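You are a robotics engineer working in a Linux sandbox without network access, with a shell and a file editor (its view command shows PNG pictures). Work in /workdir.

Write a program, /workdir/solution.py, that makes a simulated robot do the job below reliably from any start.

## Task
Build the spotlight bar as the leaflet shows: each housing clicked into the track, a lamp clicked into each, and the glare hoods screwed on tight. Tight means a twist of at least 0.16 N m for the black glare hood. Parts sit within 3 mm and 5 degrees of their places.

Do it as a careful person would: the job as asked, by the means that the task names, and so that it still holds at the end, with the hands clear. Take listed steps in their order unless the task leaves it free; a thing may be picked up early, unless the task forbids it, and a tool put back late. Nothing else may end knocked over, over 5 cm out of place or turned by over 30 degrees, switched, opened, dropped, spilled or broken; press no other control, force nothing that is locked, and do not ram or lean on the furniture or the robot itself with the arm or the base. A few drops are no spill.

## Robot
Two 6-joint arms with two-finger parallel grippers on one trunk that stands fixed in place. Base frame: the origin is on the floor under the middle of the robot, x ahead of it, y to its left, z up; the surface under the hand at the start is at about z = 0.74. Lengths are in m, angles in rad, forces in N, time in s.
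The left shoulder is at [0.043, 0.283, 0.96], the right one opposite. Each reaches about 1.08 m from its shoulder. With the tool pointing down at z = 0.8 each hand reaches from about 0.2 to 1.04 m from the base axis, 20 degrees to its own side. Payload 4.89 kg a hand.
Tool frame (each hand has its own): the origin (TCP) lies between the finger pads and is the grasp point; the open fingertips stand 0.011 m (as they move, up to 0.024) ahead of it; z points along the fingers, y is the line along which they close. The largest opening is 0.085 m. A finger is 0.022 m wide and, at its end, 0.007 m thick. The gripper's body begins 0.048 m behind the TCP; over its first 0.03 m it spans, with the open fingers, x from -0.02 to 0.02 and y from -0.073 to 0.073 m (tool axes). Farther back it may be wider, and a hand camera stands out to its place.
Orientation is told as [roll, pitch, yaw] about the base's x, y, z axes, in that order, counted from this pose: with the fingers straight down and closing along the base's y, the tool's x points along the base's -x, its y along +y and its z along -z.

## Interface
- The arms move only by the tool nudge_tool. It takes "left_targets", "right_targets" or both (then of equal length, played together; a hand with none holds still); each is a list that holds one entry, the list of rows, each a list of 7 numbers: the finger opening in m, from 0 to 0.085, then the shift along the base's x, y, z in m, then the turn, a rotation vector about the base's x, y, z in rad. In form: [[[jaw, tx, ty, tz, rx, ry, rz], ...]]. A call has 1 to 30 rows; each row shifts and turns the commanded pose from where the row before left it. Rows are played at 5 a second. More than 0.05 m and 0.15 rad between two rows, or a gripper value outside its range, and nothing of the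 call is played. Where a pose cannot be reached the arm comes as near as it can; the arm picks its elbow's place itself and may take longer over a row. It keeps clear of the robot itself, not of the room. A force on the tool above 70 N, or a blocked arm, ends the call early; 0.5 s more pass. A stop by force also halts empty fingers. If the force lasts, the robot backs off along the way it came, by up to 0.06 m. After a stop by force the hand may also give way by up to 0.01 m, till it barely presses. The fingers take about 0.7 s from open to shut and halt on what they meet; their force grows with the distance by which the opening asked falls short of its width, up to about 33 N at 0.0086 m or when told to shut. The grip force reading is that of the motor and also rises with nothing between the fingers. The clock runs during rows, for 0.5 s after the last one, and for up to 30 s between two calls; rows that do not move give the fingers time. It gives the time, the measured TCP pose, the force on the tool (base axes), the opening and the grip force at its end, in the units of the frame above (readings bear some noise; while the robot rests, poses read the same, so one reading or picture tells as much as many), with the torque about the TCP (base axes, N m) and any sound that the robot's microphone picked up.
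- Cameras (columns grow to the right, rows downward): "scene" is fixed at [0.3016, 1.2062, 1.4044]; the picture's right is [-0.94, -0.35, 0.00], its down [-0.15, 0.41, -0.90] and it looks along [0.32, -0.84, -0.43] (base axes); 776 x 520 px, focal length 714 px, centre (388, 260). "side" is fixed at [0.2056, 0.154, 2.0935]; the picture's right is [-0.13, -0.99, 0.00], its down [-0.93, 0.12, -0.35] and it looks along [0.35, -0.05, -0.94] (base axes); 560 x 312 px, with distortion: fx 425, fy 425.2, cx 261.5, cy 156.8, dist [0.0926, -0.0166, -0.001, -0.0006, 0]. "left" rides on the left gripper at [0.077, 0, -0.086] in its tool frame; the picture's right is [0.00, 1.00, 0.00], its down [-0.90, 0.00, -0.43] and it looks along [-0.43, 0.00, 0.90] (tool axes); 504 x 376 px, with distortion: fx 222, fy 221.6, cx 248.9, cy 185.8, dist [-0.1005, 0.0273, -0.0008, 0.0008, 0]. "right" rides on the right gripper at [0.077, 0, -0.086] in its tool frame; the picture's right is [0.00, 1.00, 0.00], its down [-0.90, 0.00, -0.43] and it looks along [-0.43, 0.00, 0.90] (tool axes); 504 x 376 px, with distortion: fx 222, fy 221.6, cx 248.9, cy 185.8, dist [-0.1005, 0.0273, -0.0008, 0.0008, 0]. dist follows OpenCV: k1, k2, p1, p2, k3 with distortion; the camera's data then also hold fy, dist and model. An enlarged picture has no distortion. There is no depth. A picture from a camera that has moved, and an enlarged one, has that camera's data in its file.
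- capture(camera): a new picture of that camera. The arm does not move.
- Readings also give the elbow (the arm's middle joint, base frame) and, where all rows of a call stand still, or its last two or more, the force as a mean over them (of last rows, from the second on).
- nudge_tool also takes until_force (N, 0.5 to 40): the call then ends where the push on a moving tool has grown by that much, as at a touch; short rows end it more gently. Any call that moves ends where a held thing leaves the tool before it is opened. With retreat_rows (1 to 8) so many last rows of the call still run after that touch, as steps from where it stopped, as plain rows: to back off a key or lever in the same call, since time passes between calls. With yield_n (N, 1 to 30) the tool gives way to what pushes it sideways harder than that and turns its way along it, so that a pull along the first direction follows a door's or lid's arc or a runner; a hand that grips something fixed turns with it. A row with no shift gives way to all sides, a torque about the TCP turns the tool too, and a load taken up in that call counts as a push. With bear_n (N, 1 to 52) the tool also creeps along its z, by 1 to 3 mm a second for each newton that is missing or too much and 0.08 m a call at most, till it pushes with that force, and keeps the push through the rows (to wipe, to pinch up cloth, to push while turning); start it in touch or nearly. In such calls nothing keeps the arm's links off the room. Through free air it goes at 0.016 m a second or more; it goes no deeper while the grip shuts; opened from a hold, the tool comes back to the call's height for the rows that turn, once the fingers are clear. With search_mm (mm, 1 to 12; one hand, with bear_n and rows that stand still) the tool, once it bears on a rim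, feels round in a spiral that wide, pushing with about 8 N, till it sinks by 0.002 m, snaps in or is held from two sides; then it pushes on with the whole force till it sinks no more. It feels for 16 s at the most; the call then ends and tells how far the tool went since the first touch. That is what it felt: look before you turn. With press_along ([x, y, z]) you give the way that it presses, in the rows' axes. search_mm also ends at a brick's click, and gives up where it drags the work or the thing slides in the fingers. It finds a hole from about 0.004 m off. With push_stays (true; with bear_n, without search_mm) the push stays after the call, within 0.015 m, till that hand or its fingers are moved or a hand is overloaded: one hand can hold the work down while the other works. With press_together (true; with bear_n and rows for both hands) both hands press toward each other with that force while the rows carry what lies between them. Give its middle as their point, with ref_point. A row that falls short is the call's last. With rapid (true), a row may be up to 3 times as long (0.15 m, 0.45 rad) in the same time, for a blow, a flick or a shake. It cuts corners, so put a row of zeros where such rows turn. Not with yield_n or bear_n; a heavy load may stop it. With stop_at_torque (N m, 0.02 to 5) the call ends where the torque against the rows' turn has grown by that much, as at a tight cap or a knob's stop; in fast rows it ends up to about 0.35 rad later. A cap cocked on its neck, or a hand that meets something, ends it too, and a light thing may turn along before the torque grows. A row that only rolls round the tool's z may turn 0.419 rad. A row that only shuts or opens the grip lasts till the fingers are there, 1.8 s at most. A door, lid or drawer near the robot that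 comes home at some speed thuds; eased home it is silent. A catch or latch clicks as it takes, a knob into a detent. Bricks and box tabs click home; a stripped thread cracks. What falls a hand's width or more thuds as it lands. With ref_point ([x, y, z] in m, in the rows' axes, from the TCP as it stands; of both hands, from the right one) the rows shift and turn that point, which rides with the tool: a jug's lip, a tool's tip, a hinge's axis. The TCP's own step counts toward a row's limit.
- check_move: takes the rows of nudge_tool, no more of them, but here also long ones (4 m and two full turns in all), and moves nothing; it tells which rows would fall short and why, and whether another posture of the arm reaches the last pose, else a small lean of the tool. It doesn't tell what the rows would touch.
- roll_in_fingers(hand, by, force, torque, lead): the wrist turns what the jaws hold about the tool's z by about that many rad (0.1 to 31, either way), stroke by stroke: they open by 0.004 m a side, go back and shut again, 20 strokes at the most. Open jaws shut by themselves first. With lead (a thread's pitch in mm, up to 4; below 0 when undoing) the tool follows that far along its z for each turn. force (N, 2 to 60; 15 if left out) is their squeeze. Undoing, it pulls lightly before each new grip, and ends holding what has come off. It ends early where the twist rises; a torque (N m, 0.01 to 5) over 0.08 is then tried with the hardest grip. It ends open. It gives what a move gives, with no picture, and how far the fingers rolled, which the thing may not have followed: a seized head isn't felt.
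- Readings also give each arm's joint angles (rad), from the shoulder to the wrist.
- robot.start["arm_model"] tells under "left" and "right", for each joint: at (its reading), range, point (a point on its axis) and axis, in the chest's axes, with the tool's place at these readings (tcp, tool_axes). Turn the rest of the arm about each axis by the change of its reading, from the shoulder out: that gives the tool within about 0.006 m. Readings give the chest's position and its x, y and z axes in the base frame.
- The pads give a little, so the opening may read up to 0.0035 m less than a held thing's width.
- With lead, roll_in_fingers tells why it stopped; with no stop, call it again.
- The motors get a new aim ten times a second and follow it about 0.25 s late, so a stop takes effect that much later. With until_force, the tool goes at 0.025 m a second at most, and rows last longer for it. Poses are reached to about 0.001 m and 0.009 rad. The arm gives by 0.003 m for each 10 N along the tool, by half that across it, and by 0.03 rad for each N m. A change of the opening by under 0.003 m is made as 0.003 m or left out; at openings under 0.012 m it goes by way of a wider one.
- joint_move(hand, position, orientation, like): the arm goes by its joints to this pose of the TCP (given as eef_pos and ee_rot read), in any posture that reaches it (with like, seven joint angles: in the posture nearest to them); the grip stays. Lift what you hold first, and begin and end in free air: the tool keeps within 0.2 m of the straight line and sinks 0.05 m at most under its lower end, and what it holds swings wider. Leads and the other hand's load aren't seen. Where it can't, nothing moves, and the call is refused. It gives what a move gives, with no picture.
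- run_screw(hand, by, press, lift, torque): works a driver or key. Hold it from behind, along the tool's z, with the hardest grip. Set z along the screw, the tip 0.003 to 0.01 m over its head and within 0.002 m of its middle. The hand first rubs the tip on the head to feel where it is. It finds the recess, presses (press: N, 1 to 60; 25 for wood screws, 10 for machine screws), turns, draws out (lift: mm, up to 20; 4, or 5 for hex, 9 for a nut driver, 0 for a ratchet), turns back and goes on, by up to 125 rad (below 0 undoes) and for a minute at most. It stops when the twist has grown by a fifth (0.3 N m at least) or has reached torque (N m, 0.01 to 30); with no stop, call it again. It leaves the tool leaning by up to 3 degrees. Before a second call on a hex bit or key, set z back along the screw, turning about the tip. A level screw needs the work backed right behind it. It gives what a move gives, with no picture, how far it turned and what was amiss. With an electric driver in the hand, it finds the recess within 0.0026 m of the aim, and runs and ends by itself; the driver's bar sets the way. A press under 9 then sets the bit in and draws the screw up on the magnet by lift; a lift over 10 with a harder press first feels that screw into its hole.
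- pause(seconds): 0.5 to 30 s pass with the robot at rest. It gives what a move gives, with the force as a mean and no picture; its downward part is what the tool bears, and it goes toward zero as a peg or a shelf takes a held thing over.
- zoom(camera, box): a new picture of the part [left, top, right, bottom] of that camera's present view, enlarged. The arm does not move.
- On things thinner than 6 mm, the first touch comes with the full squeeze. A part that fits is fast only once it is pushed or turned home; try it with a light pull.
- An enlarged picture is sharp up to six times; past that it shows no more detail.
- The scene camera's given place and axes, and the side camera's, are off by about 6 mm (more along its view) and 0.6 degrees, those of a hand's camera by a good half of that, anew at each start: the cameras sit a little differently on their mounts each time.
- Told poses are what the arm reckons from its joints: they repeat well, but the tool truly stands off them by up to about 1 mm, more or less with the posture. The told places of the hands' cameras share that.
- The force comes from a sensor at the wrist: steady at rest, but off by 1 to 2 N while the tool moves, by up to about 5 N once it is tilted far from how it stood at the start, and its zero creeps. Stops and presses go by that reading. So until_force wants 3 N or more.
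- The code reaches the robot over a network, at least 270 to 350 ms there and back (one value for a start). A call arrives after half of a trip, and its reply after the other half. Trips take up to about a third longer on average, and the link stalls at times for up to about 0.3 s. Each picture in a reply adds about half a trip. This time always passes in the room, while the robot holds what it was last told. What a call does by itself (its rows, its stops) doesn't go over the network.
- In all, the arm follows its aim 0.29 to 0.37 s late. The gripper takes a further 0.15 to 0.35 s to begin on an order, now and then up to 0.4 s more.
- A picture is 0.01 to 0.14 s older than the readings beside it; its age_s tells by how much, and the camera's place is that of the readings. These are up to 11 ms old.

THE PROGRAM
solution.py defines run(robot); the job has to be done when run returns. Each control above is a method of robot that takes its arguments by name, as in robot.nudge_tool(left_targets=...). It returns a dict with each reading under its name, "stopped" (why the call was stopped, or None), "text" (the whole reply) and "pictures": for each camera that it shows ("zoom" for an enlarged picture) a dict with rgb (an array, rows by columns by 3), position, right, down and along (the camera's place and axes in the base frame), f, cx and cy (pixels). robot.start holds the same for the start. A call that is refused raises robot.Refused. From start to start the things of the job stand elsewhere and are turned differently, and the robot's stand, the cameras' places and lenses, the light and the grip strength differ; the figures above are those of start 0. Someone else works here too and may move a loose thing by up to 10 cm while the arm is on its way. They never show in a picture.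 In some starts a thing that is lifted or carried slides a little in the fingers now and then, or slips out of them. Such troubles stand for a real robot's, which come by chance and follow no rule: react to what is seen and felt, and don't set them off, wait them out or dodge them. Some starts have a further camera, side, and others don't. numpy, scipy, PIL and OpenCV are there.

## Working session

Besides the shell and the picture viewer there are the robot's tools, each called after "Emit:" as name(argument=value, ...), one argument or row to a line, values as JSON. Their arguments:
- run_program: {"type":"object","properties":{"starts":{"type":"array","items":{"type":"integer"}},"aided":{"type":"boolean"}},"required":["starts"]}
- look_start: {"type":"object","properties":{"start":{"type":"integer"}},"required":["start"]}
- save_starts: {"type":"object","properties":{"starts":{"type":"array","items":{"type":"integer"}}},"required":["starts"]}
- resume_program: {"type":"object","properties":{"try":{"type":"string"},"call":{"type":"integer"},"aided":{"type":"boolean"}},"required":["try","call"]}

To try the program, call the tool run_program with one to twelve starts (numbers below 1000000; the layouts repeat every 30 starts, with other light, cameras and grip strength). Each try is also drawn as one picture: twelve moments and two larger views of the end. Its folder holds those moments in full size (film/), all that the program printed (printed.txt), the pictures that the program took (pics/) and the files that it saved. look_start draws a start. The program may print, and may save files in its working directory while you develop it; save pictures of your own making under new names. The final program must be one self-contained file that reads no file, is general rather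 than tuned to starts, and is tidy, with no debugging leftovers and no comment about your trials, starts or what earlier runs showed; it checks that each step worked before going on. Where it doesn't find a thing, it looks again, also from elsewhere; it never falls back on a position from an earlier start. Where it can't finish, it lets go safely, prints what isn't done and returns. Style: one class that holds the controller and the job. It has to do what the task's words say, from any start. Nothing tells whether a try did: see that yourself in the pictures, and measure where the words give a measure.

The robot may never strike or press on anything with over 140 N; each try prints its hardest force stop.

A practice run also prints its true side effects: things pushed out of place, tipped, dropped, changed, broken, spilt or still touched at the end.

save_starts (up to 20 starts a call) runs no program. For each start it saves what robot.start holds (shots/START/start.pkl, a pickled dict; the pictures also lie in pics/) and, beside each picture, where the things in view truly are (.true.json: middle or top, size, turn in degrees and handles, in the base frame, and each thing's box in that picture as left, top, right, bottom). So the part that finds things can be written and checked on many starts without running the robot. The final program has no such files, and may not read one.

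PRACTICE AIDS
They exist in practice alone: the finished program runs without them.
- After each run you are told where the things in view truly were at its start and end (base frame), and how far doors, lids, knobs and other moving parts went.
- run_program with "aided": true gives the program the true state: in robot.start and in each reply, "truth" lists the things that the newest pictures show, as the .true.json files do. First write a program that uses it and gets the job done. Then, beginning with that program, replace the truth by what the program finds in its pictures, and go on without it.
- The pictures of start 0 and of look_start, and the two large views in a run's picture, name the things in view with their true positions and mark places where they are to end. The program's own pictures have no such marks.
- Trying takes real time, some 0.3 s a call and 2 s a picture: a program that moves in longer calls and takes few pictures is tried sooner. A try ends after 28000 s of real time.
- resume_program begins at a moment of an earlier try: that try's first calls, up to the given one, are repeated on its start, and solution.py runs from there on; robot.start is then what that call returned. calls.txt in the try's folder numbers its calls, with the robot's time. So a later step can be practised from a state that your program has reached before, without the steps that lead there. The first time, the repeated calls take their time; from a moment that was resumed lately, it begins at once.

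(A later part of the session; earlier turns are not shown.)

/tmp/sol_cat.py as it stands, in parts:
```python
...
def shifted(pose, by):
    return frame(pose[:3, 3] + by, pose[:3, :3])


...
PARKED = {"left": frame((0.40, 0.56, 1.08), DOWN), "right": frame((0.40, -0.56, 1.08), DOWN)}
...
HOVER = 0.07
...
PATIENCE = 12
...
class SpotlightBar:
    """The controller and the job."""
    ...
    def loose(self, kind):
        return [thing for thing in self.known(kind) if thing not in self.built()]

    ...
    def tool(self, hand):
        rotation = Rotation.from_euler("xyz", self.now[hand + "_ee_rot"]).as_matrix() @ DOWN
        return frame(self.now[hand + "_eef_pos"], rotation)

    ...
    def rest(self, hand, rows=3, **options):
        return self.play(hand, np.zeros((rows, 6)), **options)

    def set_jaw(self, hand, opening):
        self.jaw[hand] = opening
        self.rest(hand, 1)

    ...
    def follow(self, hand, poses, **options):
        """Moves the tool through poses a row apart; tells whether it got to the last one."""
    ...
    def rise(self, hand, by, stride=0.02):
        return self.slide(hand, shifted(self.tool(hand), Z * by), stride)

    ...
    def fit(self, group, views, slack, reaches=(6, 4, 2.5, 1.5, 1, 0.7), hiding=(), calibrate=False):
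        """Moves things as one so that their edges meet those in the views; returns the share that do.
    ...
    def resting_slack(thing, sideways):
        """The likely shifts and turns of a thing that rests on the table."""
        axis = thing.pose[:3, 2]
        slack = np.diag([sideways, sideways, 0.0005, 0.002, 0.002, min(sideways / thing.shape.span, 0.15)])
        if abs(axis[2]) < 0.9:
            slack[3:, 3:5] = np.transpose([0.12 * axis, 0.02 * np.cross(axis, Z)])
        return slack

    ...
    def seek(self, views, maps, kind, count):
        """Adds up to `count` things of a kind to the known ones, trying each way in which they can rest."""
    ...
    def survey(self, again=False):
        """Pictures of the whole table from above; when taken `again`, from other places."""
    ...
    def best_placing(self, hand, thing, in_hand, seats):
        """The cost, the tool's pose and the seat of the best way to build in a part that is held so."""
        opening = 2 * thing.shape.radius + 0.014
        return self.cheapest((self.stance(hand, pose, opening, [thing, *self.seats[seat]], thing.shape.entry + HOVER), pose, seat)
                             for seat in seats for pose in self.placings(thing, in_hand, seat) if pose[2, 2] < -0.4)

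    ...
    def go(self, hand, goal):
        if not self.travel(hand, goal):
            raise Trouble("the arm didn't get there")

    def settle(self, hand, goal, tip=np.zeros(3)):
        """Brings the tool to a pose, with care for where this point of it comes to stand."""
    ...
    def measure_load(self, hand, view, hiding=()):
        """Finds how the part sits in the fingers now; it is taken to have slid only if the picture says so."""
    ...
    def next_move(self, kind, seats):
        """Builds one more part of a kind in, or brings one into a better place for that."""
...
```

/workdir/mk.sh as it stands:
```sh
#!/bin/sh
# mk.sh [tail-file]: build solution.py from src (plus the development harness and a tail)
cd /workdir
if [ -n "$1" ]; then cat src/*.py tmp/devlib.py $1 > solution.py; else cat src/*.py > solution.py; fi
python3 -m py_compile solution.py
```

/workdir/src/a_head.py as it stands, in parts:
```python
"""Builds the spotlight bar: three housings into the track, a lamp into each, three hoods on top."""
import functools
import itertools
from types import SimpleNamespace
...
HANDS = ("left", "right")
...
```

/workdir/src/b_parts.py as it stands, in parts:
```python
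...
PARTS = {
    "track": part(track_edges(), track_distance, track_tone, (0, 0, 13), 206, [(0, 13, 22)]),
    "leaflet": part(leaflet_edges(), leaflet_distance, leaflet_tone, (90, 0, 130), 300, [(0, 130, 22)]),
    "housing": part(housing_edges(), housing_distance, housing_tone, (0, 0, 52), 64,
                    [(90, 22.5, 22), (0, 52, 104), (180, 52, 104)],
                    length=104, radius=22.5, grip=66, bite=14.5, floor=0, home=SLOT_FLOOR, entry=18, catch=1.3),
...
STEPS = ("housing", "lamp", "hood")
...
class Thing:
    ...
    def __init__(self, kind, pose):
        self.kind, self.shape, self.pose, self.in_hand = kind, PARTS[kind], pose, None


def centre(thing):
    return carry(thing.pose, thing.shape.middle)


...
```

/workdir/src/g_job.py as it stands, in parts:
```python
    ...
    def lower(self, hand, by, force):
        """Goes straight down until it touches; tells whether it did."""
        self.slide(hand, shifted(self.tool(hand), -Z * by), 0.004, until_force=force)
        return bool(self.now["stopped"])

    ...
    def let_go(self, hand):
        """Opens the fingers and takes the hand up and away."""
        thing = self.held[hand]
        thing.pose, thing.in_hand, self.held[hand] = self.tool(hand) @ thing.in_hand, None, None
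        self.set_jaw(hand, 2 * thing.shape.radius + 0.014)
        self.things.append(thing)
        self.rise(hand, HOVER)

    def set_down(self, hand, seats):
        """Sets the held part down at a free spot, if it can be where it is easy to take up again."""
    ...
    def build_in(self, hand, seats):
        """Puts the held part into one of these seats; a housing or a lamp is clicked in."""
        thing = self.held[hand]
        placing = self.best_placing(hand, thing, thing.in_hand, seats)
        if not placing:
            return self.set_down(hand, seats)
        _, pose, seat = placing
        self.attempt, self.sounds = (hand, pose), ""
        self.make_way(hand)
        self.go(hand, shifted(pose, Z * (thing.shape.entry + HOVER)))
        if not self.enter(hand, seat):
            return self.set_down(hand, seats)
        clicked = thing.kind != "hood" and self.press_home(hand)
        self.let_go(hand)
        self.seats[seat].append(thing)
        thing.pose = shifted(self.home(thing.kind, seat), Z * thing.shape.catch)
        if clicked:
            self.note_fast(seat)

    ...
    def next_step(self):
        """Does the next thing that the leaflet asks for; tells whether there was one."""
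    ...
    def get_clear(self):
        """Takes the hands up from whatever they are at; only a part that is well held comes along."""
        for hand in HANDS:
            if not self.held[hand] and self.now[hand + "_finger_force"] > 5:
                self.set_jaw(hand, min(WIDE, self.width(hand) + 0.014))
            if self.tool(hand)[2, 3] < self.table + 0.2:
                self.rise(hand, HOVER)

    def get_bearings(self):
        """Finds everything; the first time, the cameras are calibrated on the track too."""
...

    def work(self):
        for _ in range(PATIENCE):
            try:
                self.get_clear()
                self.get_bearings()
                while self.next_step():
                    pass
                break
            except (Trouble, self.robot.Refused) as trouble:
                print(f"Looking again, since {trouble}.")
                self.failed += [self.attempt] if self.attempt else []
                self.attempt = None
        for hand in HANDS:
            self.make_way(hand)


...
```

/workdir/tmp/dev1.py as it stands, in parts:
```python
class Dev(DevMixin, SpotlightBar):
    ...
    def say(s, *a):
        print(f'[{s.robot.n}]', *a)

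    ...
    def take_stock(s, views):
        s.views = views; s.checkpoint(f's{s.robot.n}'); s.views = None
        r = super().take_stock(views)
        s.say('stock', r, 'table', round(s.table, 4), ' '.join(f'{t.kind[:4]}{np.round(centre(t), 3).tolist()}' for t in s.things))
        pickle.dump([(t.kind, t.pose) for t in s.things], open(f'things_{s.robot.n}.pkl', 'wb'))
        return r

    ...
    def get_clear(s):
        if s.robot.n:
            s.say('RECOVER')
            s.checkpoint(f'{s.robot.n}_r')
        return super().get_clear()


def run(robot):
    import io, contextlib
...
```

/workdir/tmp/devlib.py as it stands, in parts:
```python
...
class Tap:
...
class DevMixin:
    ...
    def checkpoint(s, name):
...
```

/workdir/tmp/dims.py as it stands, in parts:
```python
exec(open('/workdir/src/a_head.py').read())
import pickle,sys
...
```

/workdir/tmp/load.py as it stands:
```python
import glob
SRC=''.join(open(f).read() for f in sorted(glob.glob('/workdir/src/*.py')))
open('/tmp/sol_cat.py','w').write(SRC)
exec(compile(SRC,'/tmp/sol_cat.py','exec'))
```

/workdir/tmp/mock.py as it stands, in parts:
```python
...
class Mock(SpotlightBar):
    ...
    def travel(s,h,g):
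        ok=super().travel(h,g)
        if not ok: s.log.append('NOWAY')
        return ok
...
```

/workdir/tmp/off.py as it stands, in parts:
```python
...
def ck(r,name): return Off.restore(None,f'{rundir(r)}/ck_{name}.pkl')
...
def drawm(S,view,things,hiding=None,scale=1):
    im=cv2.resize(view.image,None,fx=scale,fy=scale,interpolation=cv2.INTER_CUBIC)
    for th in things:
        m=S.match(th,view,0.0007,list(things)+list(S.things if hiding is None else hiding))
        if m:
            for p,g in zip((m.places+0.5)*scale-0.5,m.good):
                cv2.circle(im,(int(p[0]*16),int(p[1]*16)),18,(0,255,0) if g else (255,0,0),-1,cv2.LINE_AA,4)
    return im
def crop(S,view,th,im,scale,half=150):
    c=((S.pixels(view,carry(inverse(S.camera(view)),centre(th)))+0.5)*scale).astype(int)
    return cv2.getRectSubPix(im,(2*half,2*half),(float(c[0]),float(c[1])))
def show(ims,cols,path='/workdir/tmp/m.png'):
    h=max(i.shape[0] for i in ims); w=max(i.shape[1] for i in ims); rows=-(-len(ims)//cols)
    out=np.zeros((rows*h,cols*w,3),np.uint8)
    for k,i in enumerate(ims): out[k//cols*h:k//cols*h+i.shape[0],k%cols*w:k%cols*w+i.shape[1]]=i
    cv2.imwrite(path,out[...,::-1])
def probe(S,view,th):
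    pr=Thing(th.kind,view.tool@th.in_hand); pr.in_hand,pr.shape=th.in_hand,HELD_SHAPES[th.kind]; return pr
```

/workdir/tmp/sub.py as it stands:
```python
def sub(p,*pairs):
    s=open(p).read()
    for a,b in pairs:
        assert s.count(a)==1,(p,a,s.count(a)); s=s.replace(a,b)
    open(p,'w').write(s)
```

```bash
cd /workdir && python3 - <<'E'
exec(open('tmp/sub.py').read())
sub('src/b_parts.py',('''        self.kind, self.shape, self.pose, self.in_hand = kind, PARTS[kind], pose, None
''','''        self.kind, self.shape, self.pose, self.in_hand = kind, PARTS[kind], pose, None
        self.troubles = 0
'''))
s=open('src/g_job.py').read()
a=s.index('    def work(self):')
s=s[:a]+'''    def note_trouble(self, trouble):
        print(f"Looking again, since {trouble}.")
        self.failed += [self.attempt] if self.attempt else []
        self.attempt = None
        for load in filter(None, self.held.values()):
            load.troubles += 1

    def leave(self):
        """Puts down what the hands still hold, takes them clear and prints what isn't done."""
        for hand in HANDS:
            with contextlib.suppress(Trouble, self.robot.Refused):
                if self.held[hand]:
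                    self.set_down(hand, ())
            with contextlib.suppress(Trouble, self.robot.Refused):
                if self.held[hand]:
                    self.lower(hand, self.tool(hand)[2, 3] - self.table - 0.02, 5)
                    self.let_go(hand)
                self.get_clear()
                self.travel(hand, PARKED[hand])
        for kind in STEPS:
            if count := 3 - sum(thing.kind == kind for thing in self.fast):
                print(f"Not done: {count} of the 3 {kind}s not {'screwed on' if kind == 'hood' else 'clicked in'}.")

    def work(self):
        for _ in range(PATIENCE):
            try:
                self.get_clear()
                self.get_bearings()
                while self.next_step():
                    pass
                break
            except (Trouble, self.robot.Refused) as trouble:
                self.note_trouble(trouble)
        self.leave()


def run(robot):
    SpotlightBar(robot).work()
'''
open('src/g_job.py','w').write(s)
sub('src/g_job.py',('''        placing = self.best_placing(hand, thing, thing.in_hand, seats)
''','''        placing = thing.troubles < 2 and self.best_placing(hand, thing, thing.in_hand, seats)
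'''),
('''        thing.pose, thing.in_hand, self.held[hand] = self.tool(hand) @ thing.in_hand, None, None
''','''        thing.pose, thing.in_hand, thing.troubles, self.held[hand] = self.tool(hand) @ thing.in_hand, None, 0, None
'''),
('''            if self.tool(hand)[2, 3] < self.table + 0.2:
                self.rise(hand, HOVER)''','''            if self.tool(hand)[2, 3] < self.table + 0.19:
                self.rise(hand, HOVER)'''))
sub('src/a_head.py',('import functools\n','import contextlib\nimport functools\n'))
sub('tmp/dev1.py',('''        if s.robot.n:
            s.say('RECOVER')
            s.checkpoint(f'{s.robot.n}_r')
        return super().get_clear()''','''        return super().get_clear()

    def note_trouble(s, t):
        s.say('RECOVER'); super().note_trouble(t); s.checkpoint(f'{s.robot.n}_r')'''))
E
./mk.sh tmp/dev1.py; timeout 300 python3 tmp/mock.py 3
```

```text
3 [1, 3, 3, 3, 1] ok 9s 153 58 1317 cal5 cal5 hou:l0.8 hou:l0.8 hou:l1.6 DOWN hou:l0.8 lam:r0.0 lam:r0.0 lam:r0.0 hoo:l0.0 [r4.5/0.0] hoo:r0.0 [l4.5/0.0] hoo:l0.0 [l4.5/0.0]
```

Emit:
run_program(
  starts=[100,104,110,91,94,107,116,114],
)

```text
start 100: the program ran to its end; ended at 1699 s after 702 calls; force stops 0; side effects: none; picture: runs/019_start100/film.png
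truly, at the start (base frame, m): white lighting track middle [0.86, -0.102, 0.753], turned -99.0 degrees; white spot housing middle [0.48, 0.18, 0.762], turned -124.0 degrees; white spot housing middle [0.686, 0.34, 0.762], turned -41.0 degrees; white spot housing middle [0.937, 0.255, 0.762], turned -37.0 degrees; reflector lamp middle [0.652, -0.399, 0.782], turned -80.0 degrees; reflector lamp middle [0.719, -0.387, 0.782], turned -80.0 degrees; reflector lamp middle [0.787, -0.376, 0.782], turned -80.0 degrees; black glare hood middle [0.665, -0.043, 0.762], turned 80.0 degrees; black glare hood middle [0.72, -0.187, 0.762], turned -174.0 degrees; black glare hood middle [0.583, -0.012, 0.762], turned -3.0 degrees; wooden lamp block middle [0.719, -0.387, 0.757], turned -80.0 degrees
truly, at the end (base frame, m): white lighting track middle [0.86, -0.102, 0.753], turned -99.0 degrees; white spot housing middle [0.842, -0.225, 0.8], turned 81.0 degrees; white spot housing middle [0.86, -0.102, 0.8], turned 82.0 degrees; white spot housing middle [0.879, 0.022, 0.8], turned 82.0 degrees; reflector lamp middle [0.879, 0.022, 0.845], turned -10.0 degrees; reflector lamp middle [0.86, -0.102, 0.844], turned -89.0 degrees; reflector lamp middle [0.842, -0.225, 0.844], turned -89.0 degrees; black glare hood middle [0.665, -0.043, 0.762], turned 80.0 degrees; black glare hood middle [0.72, -0.187, 0.762], turned -174.0 degrees; black glare hood middle [0.583, -0.012, 0.762], turned -3.0 degrees
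fast 5 calls 702 real 2588 | the lamp has slipped out of the fingers. | no lamp can be taken. | no lamp can be taken. | no lamp can be taken. | no lamp can be taken. | no lamp can be taken. | no lamp can be taken. | no lamp can be taken. | no lamp can be taken. | no lamp can be taken. | no lamp can be taken. | no lamp can be taken. | Not done: 1 of the 3 lamps not clicked in. | Not done: 3 of the 3 hoods not screwed on.

start 104: the program ran to its end; ended at 1276 s after 477 calls; force stops 0; side effects: none; picture: runs/019_start104/film.png
truly, at the start (base frame, m): white lighting track middle [0.826, 0.091, 0.753], turned -94.0 degrees; white spot housing middle [0.49, 0.148, 0.762], turned 27.0 degrees; white spot housing middle [0.7, 0.281, 0.762], turned -179.0 degrees; white spot housing middle [0.701, 0.155, 0.762], turned 8.0 degrees; reflector lamp middle [0.668, -0.25, 0.782], turned -114.0 degrees; reflector lamp middle [0.73, -0.278, 0.782], turned -114.0 degrees; reflector lamp middle [0.792, -0.306, 0.782], turned -114.0 degrees; black glare hood middle [0.442, 0.313, 0.762], turned 4.0 degrees; black glare hood middle [0.407, -0.046, 0.762], turned 158.0 degrees; black glare hood middle [0.686, -0.037, 0.762], turned 38.0 degrees; wooden lamp block middle [0.73, -0.278, 0.757], turned -114.0 degrees
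truly, at the end (base frame, m): white lighting track middle [0.825, 0.092, 0.753], turned -94.0 degrees; white spot housing middle [0.833, 0.217, 0.8], turned 86.0 degrees; white spot housing middle [0.825, 0.092, 0.8], turned 86.0 degrees; white spot housing middle [0.817, -0.032, 0.8], turned 87.0 degrees; reflector lamp middle [0.825, 0.092, 0.844], turned -98.0 degrees; reflector lamp middle [0.817, -0.032, 0.844], turned -88.0 degrees; reflector lamp middle [0.833, 0.217, 0.844], turned -120.0 degrees; black glare hood middle [0.825, 0.092, 0.863], turned 11.0 degrees; black glare hood middle [0.817, -0.032, 0.863], turned 167.0 degrees; black glare hood middle [0.833, 0.217, 0.863], turned 73.0 degrees
fast 9 calls 477 real 2020 | the housing has slipped out of the fingers. | the lamp isn't where it was. | the lamp isn't where it was. | the lamp isn't where it was.

start 110: the program ran to its end; ended at 935 s after 327 calls; force stops 0; side effects: none; picture: runs/019_start110/film.png
truly, at the start (base frame, m): white lighting track middle [0.666, -0.109, 0.753], turned -91.0 degrees; white spot housing middle [0.498, -0.007, 0.762], turned 48.0 degrees; white spot housing middle [0.799, -0.155, 0.762], turned 108.0 degrees; white spot housing middle [0.785, 0.037, 0.762], turned -120.0 degrees; reflector lamp middle [0.7, -0.363, 0.782], turned -95.0 degrees; reflector lamp middle [0.768, -0.369, 0.782], turned -95.0 degrees; reflector lamp middle [0.835, -0.375, 0.782], turned -95.0 degrees; black glare hood middle [0.732, 0.148, 0.762], turned 108.0 degrees; black glare hood middle [0.542, 0.221, 0.762], turned 8.0 degrees; black glare hood middle [0.776, -0.272, 0.762], turned 169.0 degrees; wooden lamp block middle [0.768, -0.369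, 0.757], turned -95.0 degrees
truly, at the end (base frame, m): white lighting track middle [0.667, -0.108, 0.753], turned -91.0 degrees; white spot housing middle [0.669, 0.017, 0.8], turned 89.0 degrees; white spot housing middle [0.665, -0.233, 0.8], turned 89.0 degrees; white spot housing middle [0.667, -0.108, 0.8], turned 89.0 degrees; reflector lamp middle [0.667, -0.108, 0.844], turned -66.0 degrees; reflector lamp middle [0.665, -0.233, 0.844], turned -96.0 degrees; reflector lamp middle [0.669, 0.017, 0.844], turned -66.0 degrees; black glare hood middle [0.669, 0.017, 0.863], turned 87.0 degrees; black glare hood middle [0.667, -0.108, 0.863], turned -15.0 degrees; black glare hood middle [0.665, -0.233, 0.863], turned 150.0 degrees
fast 9 calls 327 real 1556 | [63] SET DOWN | [91] SET DOWN

start 91: the program ran to its end; ended at 971 s after 345 calls; force stops 0; side effects: none; picture: runs/019_start91/film.png
truly, at the start (base frame, m): white lighting track middle [0.72, -0.079, 0.753], turned -85.0 degrees; white spot housing middle [0.592, 0.081, 0.762], turned 35.0 degrees; white spot housing middle [0.927, 0.185, 0.762], turned 21.0 degrees; white spot housing middle [0.807, 0.337, 0.762], turned 135.0 degrees; reflector lamp middle [0.524, -0.401, 0.782], turned -66.0 degrees; reflector lamp middle [0.586, -0.374, 0.782], turned -66.0 degrees; reflector lamp middle [0.648, -0.346, 0.782], turned -66.0 degrees; black glare hood middle [0.834, -0.057, 0.762], turned -160.0 degrees; black glare hood middle [0.56, -0.106, 0.762], turned 98.0 degrees; black glare hood middle [0.502, -0.218, 0.762], turned 14.0 degrees; wooden lamp block middle [0.586, -0.374, 0.757], turned -66.0 degrees
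truly, at the end (base frame, m): white lighting track middle [0.72, -0.079, 0.753], turned -85.0 degrees; white spot housing middle [0.71, 0.046, 0.8], turned 95.0 degrees; white spot housing middle [0.73, -0.203, 0.8], turned 95.0 degrees; white spot housing middle [0.72, -0.079, 0.8], turned 95.0 degrees; reflector lamp middle [0.72, -0.079, 0.844], turned -61.0 degrees; reflector lamp middle [0.71, 0.046, 0.844], turned -31.0 degrees; reflector lamp middle [0.73, -0.203, 0.844], turned -61.0 degrees; black glare hood middle [0.71, 0.046, 0.863], turned -179.0 degrees; black glare hood middle [0.72, -0.079, 0.863], turned 113.0 degrees; black glare hood middle [0.73, -0.203, 0.863], turned 28.0 degrees; wooden lamp block middle [0.586, -0.374, 0.757], turned -66.0 degrees
fast 9 calls 345 real 1504 | the housing isn't where it was. | [96] SET DOWN | the housing has slipped out of the fingers.

start 94: the program ran to its end; ended at 996 s after 354 calls; force stops 0; side effects: none; picture: runs/019_start94/film.png
truly, at the start (base frame, m): white lighting track middle [0.68, -0.099, 0.753], turned -88.0 degrees; white spot housing middle [0.432, 0.055, 0.762], turned -167.0 degrees; white spot housing middle [0.807, -0.011, 0.762], turned -180.0 degrees; white spot housing middle [0.498, 0.0, 0.762], turned 138.0 degrees; reflector lamp middle [0.733, -0.42, 0.782], turned -103.0 degrees; reflector lamp middle [0.799, -0.435, 0.782], turned -103.0 degrees; reflector lamp middle [0.865, -0.45, 0.782], turned -103.0 degrees; black glare hood middle [0.526, -0.207, 0.762], turned 118.0 degrees; black glare hood middle [0.789, -0.255, 0.762], turned 154.0 degrees; black glare hood middle [0.8, -0.16, 0.762], turned 166.0 degrees; wooden lamp block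 middle [0.799, -0.435, 0.757], turned -103.0 degrees
truly, at the end (base frame, m): white lighting track middle [0.68, -0.097, 0.753], turned -88.0 degrees; white spot housing middle [0.684, -0.222, 0.8], turned 92.0 degrees; white spot housing middle [0.675, 0.028, 0.8], turned 92.0 degrees; white spot housing middle [0.68, -0.097, 0.8], turned 92.0 degrees; reflector lamp middle [0.684, -0.222, 0.844], turned -101.0 degrees; reflector lamp middle [0.675, 0.028, 0.844], turned -70.0 degrees; reflector lamp middle [0.68, -0.097, 0.844], turned -99.0 degrees; black glare hood middle [0.684, -0.222, 0.863], turned 129.0 degrees; black glare hood middle [0.68, -0.097, 0.863], turned 134.0 degrees; black glare hood middle [0.675, 0.028, 0.863], turned -154.0 degrees
fast 9 calls 354 real 1651 | the housing has slipped out of the fingers.

start 107: the program ran to its end; ended at 960 s after 339 calls; force stops 0; side effects: none; picture: runs/019_start107/film.png
truly, at the start (base frame, m): white lighting track middle [0.529, -0.154, 0.753], turned -1.0 degrees; white spot housing middle [0.58, 0.189, 0.762], turned -127.0 degrees; white spot housing middle [0.816, 0.241, 0.762], turned 107.0 degrees; white spot housing middle [0.628, 0.009, 0.762], turned -82.0 degrees; reflector lamp middle [0.558, -0.314, 0.782], turned -96.0 degrees; reflector lamp middle [0.626, -0.321, 0.782], turned -96.0 degrees; reflector lamp middle [0.694, -0.329, 0.782], turned -96.0 degrees; black glare hood middle [0.502, 0.087, 0.762], turned -90.0 degrees; black glare hood middle [0.684, 0.319, 0.762], turned 67.0 degrees; black glare hood middle [0.811, 0.024, 0.762], turned -31.0 degrees; wooden lamp block middle [0.626, -0.321, 0.757], turned -96.0 degrees
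truly, at the end (base frame, m): white lighting track middle [0.53, -0.154, 0.753], turned -1.0 degrees; white spot housing middle [0.655, -0.156, 0.8], turned 179.0 degrees; white spot housing middle [0.53, -0.154, 0.8], turned -1.0 degrees; white spot housing middle [0.405, -0.151, 0.8], turned -1.0 degrees; reflector lamp middle [0.405, -0.151, 0.844], turned -68.0 degrees; reflector lamp middle [0.655, -0.156, 0.844], turned -98.0 degrees; reflector lamp middle [0.53, -0.154, 0.844], turned -67.0 degrees; black glare hood middle [0.53, -0.154, 0.863], turned -81.0 degrees; black glare hood middle [0.655, -0.156, 0.863], turned 54.0 degrees; black glare hood middle [0.405, -0.151, 0.863], turned -60.0 degrees
fast 9 calls 339 real 1527 | the housing isn't where it was. | [101] SET DOWN

start 116: the program ran to its end; ended at 1219 s after 449 calls; force stops 0; side effects: none; picture: runs/019_start116/film.png
truly, at the start (base frame, m): white lighting track middle [0.762, 0.037, 0.753], turned -88.0 degrees; white spot housing middle [0.801, 0.507, 0.762], turned -22.0 degrees; white spot housing middle [0.521, 0.308, 0.762], turned -146.0 degrees; white spot housing middle [0.968, 0.403, 0.762], turned 69.0 degrees; reflector lamp middle [0.648, -0.274, 0.782], turned -78.0 degrees; reflector lamp middle [0.715, -0.26, 0.782], turned -78.0 degrees; reflector lamp middle [0.781, -0.246, 0.782], turned -78.0 degrees; black glare hood middle [0.566, -0.02, 0.762], turned 121.0 degrees; black glare hood middle [0.639, 0.177, 0.762], turned -136.0 degrees; black glare hood middle [0.881, 0.134, 0.762], turned -144.0 degrees; wooden lamp block middle [0.715, -0.26, 0.757], turned -78.0 degrees
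truly, at the end (base frame, m): white lighting track middle [0.761, 0.038, 0.753], turned -88.0 degrees; white spot housing middle [0.761, 0.038, 0.8], turned 92.0 degrees; white spot housing middle [0.757, 0.163, 0.8], turned 92.0 degrees; white spot housing middle [0.766, -0.087, 0.8], turned 92.0 degrees; reflector lamp middle [0.766, -0.087, 0.844], turned -76.0 degrees; reflector lamp middle [0.761, 0.038, 0.844], turned -46.0 degrees; reflector lamp middle [0.757, 0.163, 0.844], turned -77.0 degrees; black glare hood middle [0.761, 0.038, 0.863], turned 131.0 degrees; black glare hood middle [0.766, -0.087, 0.863], turned -154.0 degrees; black glare hood middle [0.757, 0.163, 0.863], turned -132.0 degrees
fast 9 calls 449 real 1847 | the housing isn't where it was. | [158] SET DOWN | the lamp isn't where it was.

start 114: the program ran to its end; ended at 887 s after 311 calls; force stops 0; side effects: none; picture: runs/019_start114/film.png
truly, at the start (base frame, m): white lighting track middle [0.683, -0.091, 0.753], turned -179.0 degrees; white spot housing middle [0.715, 0.068, 0.762], turned 137.0 degrees; white spot housing middle [0.732, 0.22, 0.762], turned 31.0 degrees; white spot housing middle [0.794, 0.032, 0.762], turned 56.0 degrees; reflector lamp middle [0.627, -0.402, 0.782], turned -110.0 degrees; reflector lamp middle [0.691, -0.425, 0.782], turned -110.0 degrees; reflector lamp middle [0.755, -0.448, 0.782], turned -110.0 degrees; black glare hood middle [0.544, 0.051, 0.762], turned 111.0 degrees; black glare hood middle [0.425, -0.248, 0.762], turned 134.0 degrees; black glare hood middle [0.582, -0.284, 0.762], turned 49.0 degrees; wooden lamp block middle [0.691, -0.425, 0.757], turned -110.0 degrees; leaflet middle [1.009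, -0.125, 0.873], turned -90.0 degrees
truly, at the end (base frame, m): white lighting track middle [0.682, -0.089, 0.753], turned -179.0 degrees; white spot housing middle [0.807, -0.087, 0.8], turned 1.0 degrees; white spot housing middle [0.557, -0.092, 0.8], turned 1.0 degrees; white spot housing middle [0.682, -0.089, 0.8], turned 1.0 degrees; reflector lamp middle [0.557, -0.092, 0.844], turned -78.0 degrees; reflector lamp middle [0.807, -0.087, 0.844], turned -108.0 degrees; reflector lamp middle [0.682, -0.089, 0.844], turned -79.0 degrees; black glare hood middle [0.682, -0.089, 0.863], turned 119.0 degrees; black glare hood middle [0.807, -0.087, 0.863], turned 145.0 degrees; black glare hood middle [0.557, -0.092, 0.863], turned 89.0 degrees
fast 9 calls 311 real 1431 | [60] SET DOWN
```

```bash
cd /workdir; grep -n -B12 -A2 "slipped" runs/019_start100/log.txt | cut -c1-220 | head -40; n=$(grep -B1 slipped runs/019_start100/log.txt | head -1 | tr -dc 0-9); sed -n "$((n-3)),$((n+1))p" runs/019_start100/tap.txt | cut -c1-420
```

```text
50-[150] PICK lamp right 0.35 [ 0.6469 -0.3982  0.8188] 0.053
51-[152] confirm lamp 0.75 [ 0.6516 -0.3983  0.7822]
52-[152] confirm lamp 0.75 [ 0.6514 -0.3984  0.7825]
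53-[158] load lamp [-0.8  0.3 -0.7] [ 0.002  0.003 -0.   ] [0.63, 0.47, 0.54, 0.4, 0.28, 0.27, 0.4, 0.23, 0.11]
54-[159] bar [ 0.2 -0.  -0.7] -0.0036 share 0.88
55-[160] bar [-0.3  0.1  0.4] 0.0013 share 0.92
56-[162] left 4.3 [-0.5  0.5  1.8]
57-[163] left 4.1 [-1.4 -0.1 13.6]
58-[166] load lamp [ 0.2 -0.  -3.7] [-0.001  0.002 -0.   ] [0.58, 0.45, 0.48, 0.29, 0.41, 0.37, 0.56, 0.3, 0.4]
59-[167] bar [-0.1 -0.1 -0.3] -0.0016 share 0.87
60-[168] bar [-0.2  0.2  0.4] 0.0007 share 0.9
61-[172] RECOVER
62:Looking again, since the lamp has slipped out of the fingers.
63-[191] stock False table 0.7399 trac[0.861, -0.101, 0.752] hood[0.666, -0.043, 0.762] hood[0.719, -0.186, 0.761] hood[0.583, -0.012, 0.761] bloc[0.723, -0.385, 0.757] hous[0.842, -0.225, 0.799] hous[0.879, 0.023, 0.8] 
64-[221] stock False table 0.7399 trac[0.861, -0.101, 0.753] hood[0.665, -0.044, 0.761] hood[0.72, -0.186, 0.76] hood[0.583, -0.012, 0.761] bloc[0.723, -0.385, 0.757] hous[0.842, -0.225, 0.799] hous[0.879, 0.023, 0.8] ho
169 t=419.6 nudge_tool right {'until_force': 8, 'rows': (6, 0.0238, [0.0004, 0.0006, -0.0627, -0.0016, 0.0066, 0.0])} -> p[0.874, 0.0202, 0.9186] r[-0.002, -0.344, 0.37] F[-0.6, 1.2, 0.7] T[-0.22, -0.07, -0.04] w0.0344 g37.1 stop=None []
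170 t=421.1 nudge_tool right {'rows': (3, 0.0238, [-0.0006, 0.0001, 0.0004, 0.0, 0.0, 0.0])} -> p[0.8725, 0.0208, 0.9186] r[-0.002, -0.344, 0.37] F[0.0, 1.0, 0.1] T[-0.17, -0.02, -0.03] w0.0344 g37.2 stop=None []
171 t=422.7 nudge_tool right {'rows': (3, 0.0238, [0.0006, -0.0003, 0.0004, 0.0, 0.0, 0.0])} -> p[0.874, 0.0205, 0.9194] r[-0.002, -0.344, 0.37] F[0.3, 0.9, 0.1] T[-0.17, 0.01, -0.02] w0.0344 g37.6 stop=None []
172 t=424.4 nudge_tool right {'until_force': 6, 'rows': (12, 0.0238, [0.0, 0.0, -0.037, 0.0, 0.0, 0.0])} -> p[0.8741, 0.0202, 0.9011] r[-0.002, -0.342, 0.37] F[-0.1, 1.1, 0.3] T[-0.18, -0.05, -0.04] w0.024 g0.1 stop=stopped in row 5 (right hand): the held thing left the tool; the commanded pose is now the measured one ['stopped in row 5 (right hand): the held thing left the tool; the commanded pose is now the measure
173 t=426.5 nudge_tool right {'rows': (6, 0.0238, [0.0, 0.0, 0.07, 0.0, 0.0, 0.0])} -> p[0.8738, 0.0204, 0.9712] r[-0.002, -0.344, 0.37] F[0.2, 0.6, 0.3] T[-0.12, 0.01, -0.01] w0.024 g0.1 stop=None []
```

```bash
cd /workdir && for s in 104 91 94; do echo == $s; for n in $(grep -B1 slipped runs/019_start$s/log.txt | grep RECOVER | tr -dc '0-9\n'); do sed -n "$((n-1)),$((n))p" runs/019_start$s/tap.txt | cut -c1-330; done; grep -A2 slipped runs/019_start$s/log.txt | cut -c1-330; done; echo; grep -h -B3 "lamp isn't" runs/019_start104/log.txt runs/019_start116/log.txt | cut -c1-150
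```

```text
== 104
62 t=168.4 nudge_tool left {'rows': (1, 0.034, [0.0, 0.0, 0.0, 0.0, 0.0, 0.0])} -> p[0.7036, 0.135, 0.7689] r[-0.005, 0.782, -1.435] F[0.9, -0.7, 1.1] T[-0.08, 0.11, 0.08] w0.0447 g38.6 stop=None []
63 t=170.3 nudge_tool left {'rows': (6, 0.034, [0.0, 0.0, 0.07, 0.0, 0.0, 0.0])} -> p[0.7029, 0.1352, 0.839] r[-0.005, 0.782, -1.435] F[0.8, -1.1, 0.6] T[0.05, 0.14, 0.05] w0.034 g0.0 stop=stopped in row 6 (left hand): the held thing left the tool; the commanded pose is now the measured one ['stopped in row 6 (left hand): the he
Looking again, since the housing has slipped out of the fingers.
[81] stock True table 0.7405 trac[0.825, 0.091, 0.753] hous[0.698, 0.281, 0.763] hood[0.441, 0.313, 0.762] hood[0.686, -0.037, 0.762] hood[0.407, -0.046, 0.762] lamp[0.729, -0.278, 0.782] lamp[0.791, -0.306, 0.782] lamp[0.668, -0.25, 0.782] bloc[0.736, -0.281, 0.757] hous[0.833, 0.216, 0.8] leaf[0.999, -0.057, 0.871] hous[0.673,
[81] PICK housing left 0.79 [0.6756 0.1307 0.7683] 0.063
== 91
97 t=256.9 nudge_tool left {'rows': (13, 0.034, [-0.1147, -0.0267, -0.0003, 0.0006, -0.007, -0.2042])} -> p[0.8102, 0.2077, 0.8386] r[0.002, -0.002, -1.567] F[0.8, 0.6, -1.5] T[-0.11, 0.09, -0.01] w0.0444 g39.3 stop=None []
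98 t=259.7 nudge_tool left {'until_force': 8, 'rows': (4, 0.034, [-0.0002, 0.0, -0.0398, 0.0059, 0.002, -0.0042])} -> p[0.8097, 0.2081, 0.799] r[0.005, 0.005, -1.574] F[1.2, -0.1, 0.1] T[-0.09, 0.19, -0.01] w0.0348 g2.6 stop=stopped in row 4 (left hand): the held thing left the tool; the commanded pose is now the measured one ['
Looking again, since the housing has slipped out of the fingers.
[116] stock True table 0.7402 trac[0.72, -0.08, 0.753] leaf[0.979, -0.105, 0.87] hood[0.503, -0.217, 0.762] hood[0.56, -0.105, 0.761] hood[0.834, -0.057, 0.761] lamp[0.648, -0.346, 0.782] lamp[0.523, -0.4, 0.782] lamp[0.586, -0.373, 0.782] bloc[0.585, -0.371, 0.757] hous[0.71, 0.045, 0.8] hous[0.72, -0.08, 0.8] hous[0.81, 0.225,
[116] PICK housing left 0.79 [0.8095 0.2055 0.7678] 0.063
== 94
61 t=168.5 nudge_tool right {'rows': (6, 0.034, [0.0, 0.0, 0.07, 0.0, 0.0, 0.0])} -> p[0.5113, 0.0142, 0.8382] r[-0.002, 0.772, 0.843] F[-1.2, 0.5, -1.7] T[-0.09, -0.06, 0.15] w0.0448 g35.9 stop=None []
62 t=170.8 nudge_tool right {'rows': (23, 0.034, [0.1622, -0.1144, 0.0688, 0.7157, -1.5062, -0.4161])} -> p[0.5385, -0.0049, 0.9601] r[-0.222, 0.543, 0.646] F[-0.6, 0.5, 0.2] T[-0.07, -0.02, 0.07] w0.034 g0.1 stop=stopped in row 7 (right hand): the held thing left the tool; the commanded pose is now the measured one ['heard: thu
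Looking again, since the housing has slipped out of the fingers.
[80] stock False table 0.7399 trac[0.68, -0.1, 0.753] hous[0.805, -0.01, 0.764] hood[0.526, -0.207, 0.762] hood[0.8, -0.159, 0.762] hood[0.789, -0.255, 0.761] lamp[0.733, -0.42, 0.783] lamp[0.799, -0.435, 0.782] lamp[0.864, -0.45, 0.782] bloc[0.803, -0.435, 0.757] hous[0.685, -0.225, 0.8] hous[0.487, -0.02, 0.762]
[110] stock True table 0.7399 trac[0.68, -0.099, 0.752] hous[0.807, -0.01, 0.763] hood[0.525, -0.208, 0.761] hood[0.799, -0.159, 0.761] hood[0.789, -0.255, 0.761] lamp[0.733, -0.42, 0.783] lamp[0.799, -0.435, 0.783] lamp[0.865, -0.45, 0.782] bloc[0.803, -0.435, 0.757] hous[0.685, -0.224, 0.799] hous[0.488, -0.02, 0.763] leaf[0.9

[128] PICK lamp right 0.35 [ 0.7863 -0.3057  0.8192] 0.053
[130] confirm lamp 0.6 [ 0.7915 -0.3057  0.7821]
[130] RECOVER
Looking again, since the lamp isn't where it was.
--
[194] PICK lamp right 0.6 [ 0.7834 -0.305   0.8192] 0.053
[196] confirm lamp 0.69 [ 0.7919 -0.305   0.7824]
[196] RECOVER
Looking again, since the lamp isn't where it was.
--
[245] PICK lamp right 0.6 [ 0.7838 -0.301   0.8194] 0.053
[247] confirm lamp 0.57 [ 0.7913 -0.3053  0.7825]
[247] RECOVER
Looking again, since the lamp isn't where it was.
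--
[210] PICK lamp right 0.35 [ 0.7756 -0.2457  0.8198] 0.053
[212] confirm lamp 0.64 [ 0.7808 -0.2457  0.7828]
[212] RECOVER
Looking again, since the lamp isn't where it was.
```

```bash
cd /workdir && cat > tmp/o4.py <<'E'
exec(open('/workdir/tmp/off.py').read())
ims=[]
for r,n in ((104,130),(104,196),(104,247),(116,212)):
    S=ck(r,f'v{n}'); v=S.last_view; th=min(S.loose('lamp'),key=lambda t:np.linalg.norm(centre(t)[:2]-v.tool[:2,3]))
    S.fit([th],[v],S.resting_slack(th,0.01),(12,8,5,3,2,1),S.things); ims.append(crop(S,v,th,drawm(S,v,[th],scale=4),4,188))
for r,n in ((100,158),(100,166)):
    S=ck(r,f'v{n}'); v=S.last_view; S.measure_load(v.hand,v); ims.append(drawm(S,v,[probe(S,v,S.held[v.hand])],[]))
show(ims,3)
E
python3 tmp/o4.py; python3 -c "
import json;d=json.load(open('/workdir/shots/0/pics/000_scene.true.json'));print(d[1] if isinstance(d,list) else d)" | cut -c1-600; grep -h "confirm lamp" runs/019*/log.txt | awk '{print $4}' | sort | uniq -c | tr '\n' ';'
```

```text
{'time_s': 0.0, 'things': [{'name': 'white lighting track', 'centre': [0.756, 0.08, 0.753], 'size': [0.4, 0.08, 0.026], 'yaw': 79.0, 'tilt': 0, 'foot_top_z': [0.74, 0.766], 'box': [288, 255, 438, 358]}, {'name': 'white spot housing', 'centre': [0.505, 0.395, 0.762], 'size': [0.07, 0.045, 0.104], 'yaw': -166.0, 'tilt': 90, 'foot_top_z': [0.74, 0.785], 'box': [428, 391, 477, 455]}, {'name': 'white spot housing', 'centre': [0.876, 0.455, 0.762], 'size': [0.07, 0.045, 0.104], 'yaw': 162.0, 'tilt': 90, 'foot_top_z': [0.74, 0.785], 'box': [168, 362, 246, 417]}, {'name': 'white spot housing', 'centre
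      1 0.57;      1 0.6;      1 0.64;      3 0.69;      2 0.72;      1 0.74;      4 0.75;      1 0.76;      3 0.78;      3 0.8;      9 0.81;     14 0.82;      3 0.84;      7 0.85;      5 0.86;      4 0.88;      1 0.89;      1 0.92;      1 0.94;      1 0.95;      1 1.0;
```

View /workdir/tmp/m.png

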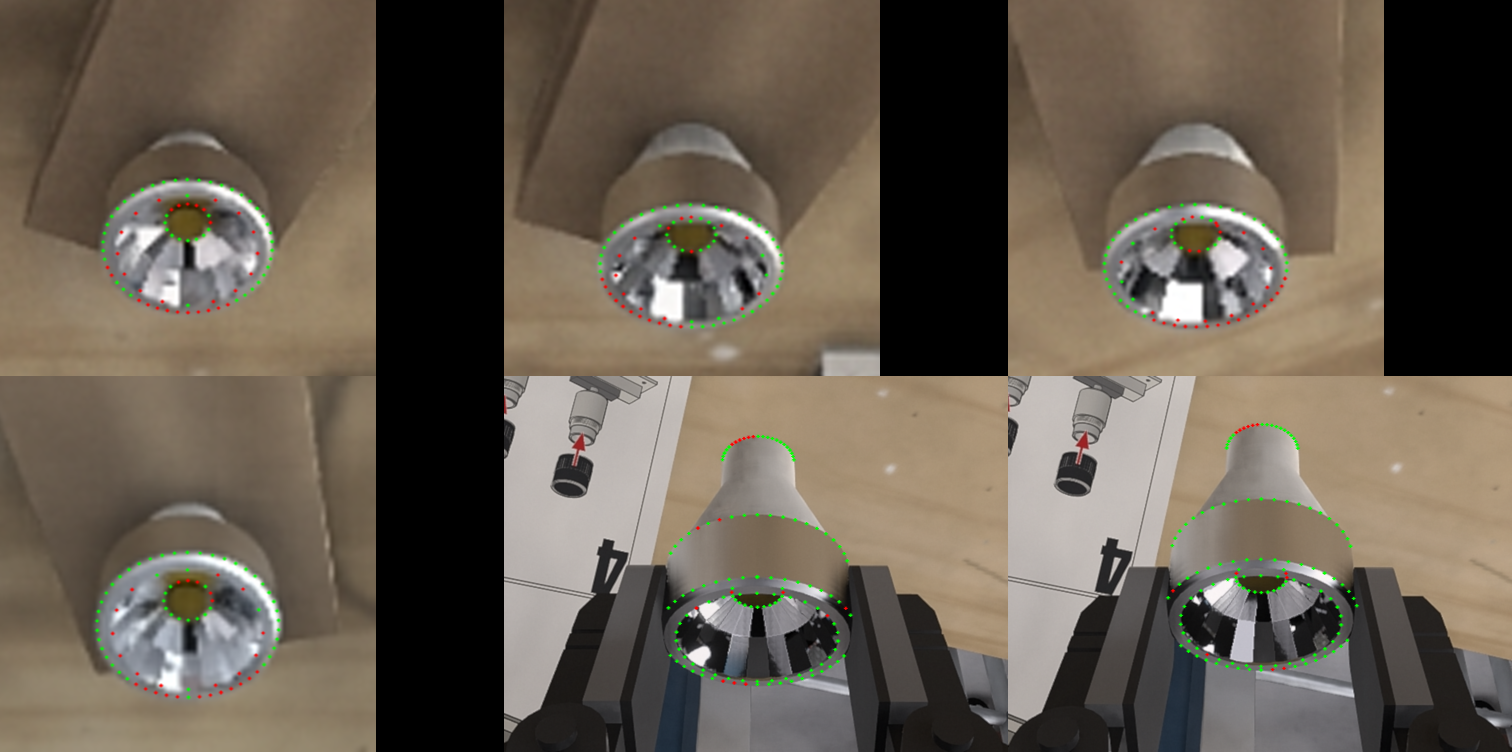

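```bash
cd /workdir
cat tmp/dev1.py > tmp/drop.py && cat >> tmp/drop.py <<'E'


class Drop(Dev):
    plan = None

    def note(s, reply):
        if reply.get('truth'):
            T = reply['truth']; T = T['things'] if isinstance(T, dict) else T
            s.truths.append(T)
        return super().note(reply)

    def drop(s, hand):
        th = s.held[hand]; s.held[hand] = None
        s.say('DROP', th.kind, s.plan, (s.tool(hand) @ th.in_hand)[:3, 3]); s.drops.append((th.kind, s.plan, s.tool(hand) @ th.in_hand))
        s.set_jaw(hand, 2 * th.shape.radius + 0.004); s.rest(hand, 5); s.rise(hand, 0.05)

    def build_in(s, hand, seats):
        if s.plan is None: return super().build_in(hand, seats)
        th = s.held[hand]
        _, pose, seat = s.best_placing(hand, th, th.in_hand, seats); s.used = seat
        if s.plan == 'seat':
            s.go(hand, shifted(pose, Z * (th.shape.entry + HOVER)))
            s.settle(hand, shifted(pose, Z * (th.shape.entry + s.rng.choice([0.07, 0.07, 0.04, 0.015])) + np.r_[s.rng.normal(0, 0.001, 2), 0]))
        elif s.plan == 'way':
            poses = []; s.follow = lambda h, p, **k: poses.extend(p) or True
            s.travel(hand, shifted(pose, Z * (th.shape.entry + HOVER))); del s.follow
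            s.follow(hand, poses[:s.rng.integers(2, len(poses) + 1)])
        s.drop(hand)


def run(robot):
    import io, contextlib, fcntl
    with open('/workdir/tmp/counter', 'a+') as f:
        fcntl.flock(f, fcntl.LOCK_EX); f.seek(0); k = len(f.read()); f.write('x')
    plans = [(['seat'] * 3, ['way', 'way', 'pick'], ['way'] * 3), ([None] * 3, ['seat'] * 3, ['way', 'pick', 'way']),
             ([None] * 3, [None] * 3, ['seat'] * 3), (['seat', 'seat', 'way'], ['way'] * 3, ['way'] * 3)][k % 4]
    buf = io.StringIO(); S = Drop(Tap(robot)); S.truths = []; S.drops = []; S.rng = np.random.default_rng(k)
    try:
        with contextlib.redirect_stdout(buf):
            S.get_bearings()
            for level, kind in enumerate(STEPS):
                seats = [0, 1, 2]
                for S.plan in plans[level]:
                    try:
                        n = len(S.drops); S.used = None
                        for _ in range(2):
                            free = [i for i in seats if len(S.seats[i]) <= level]
                            S.next_move(kind, free)
                            if len(S.drops) > n or len(free) > len([i for i in seats if len(S.seats[i]) <= level]): break
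                        if S.used is not None: seats.remove(S.used)
                    except Trouble as e:
                        S.note_trouble(e); S.get_clear()
                        if any(S.held.values()): S.drop(next(h for h in HANDS if S.held[h]))
                        else: S.take_stock(S.survey())
            S.truths = []; S.views = S.survey() + S.survey(True); S.checkpoint('end')
    finally:
        open('log.txt', 'w').write(buf.getvalue())
        print(k, [l for l in buf.getvalue().splitlines() if l.startswith('Look')])
E
rm -f tmp/counter; ./mk.sh tmp/drop.py
```

```text
(no output)
```

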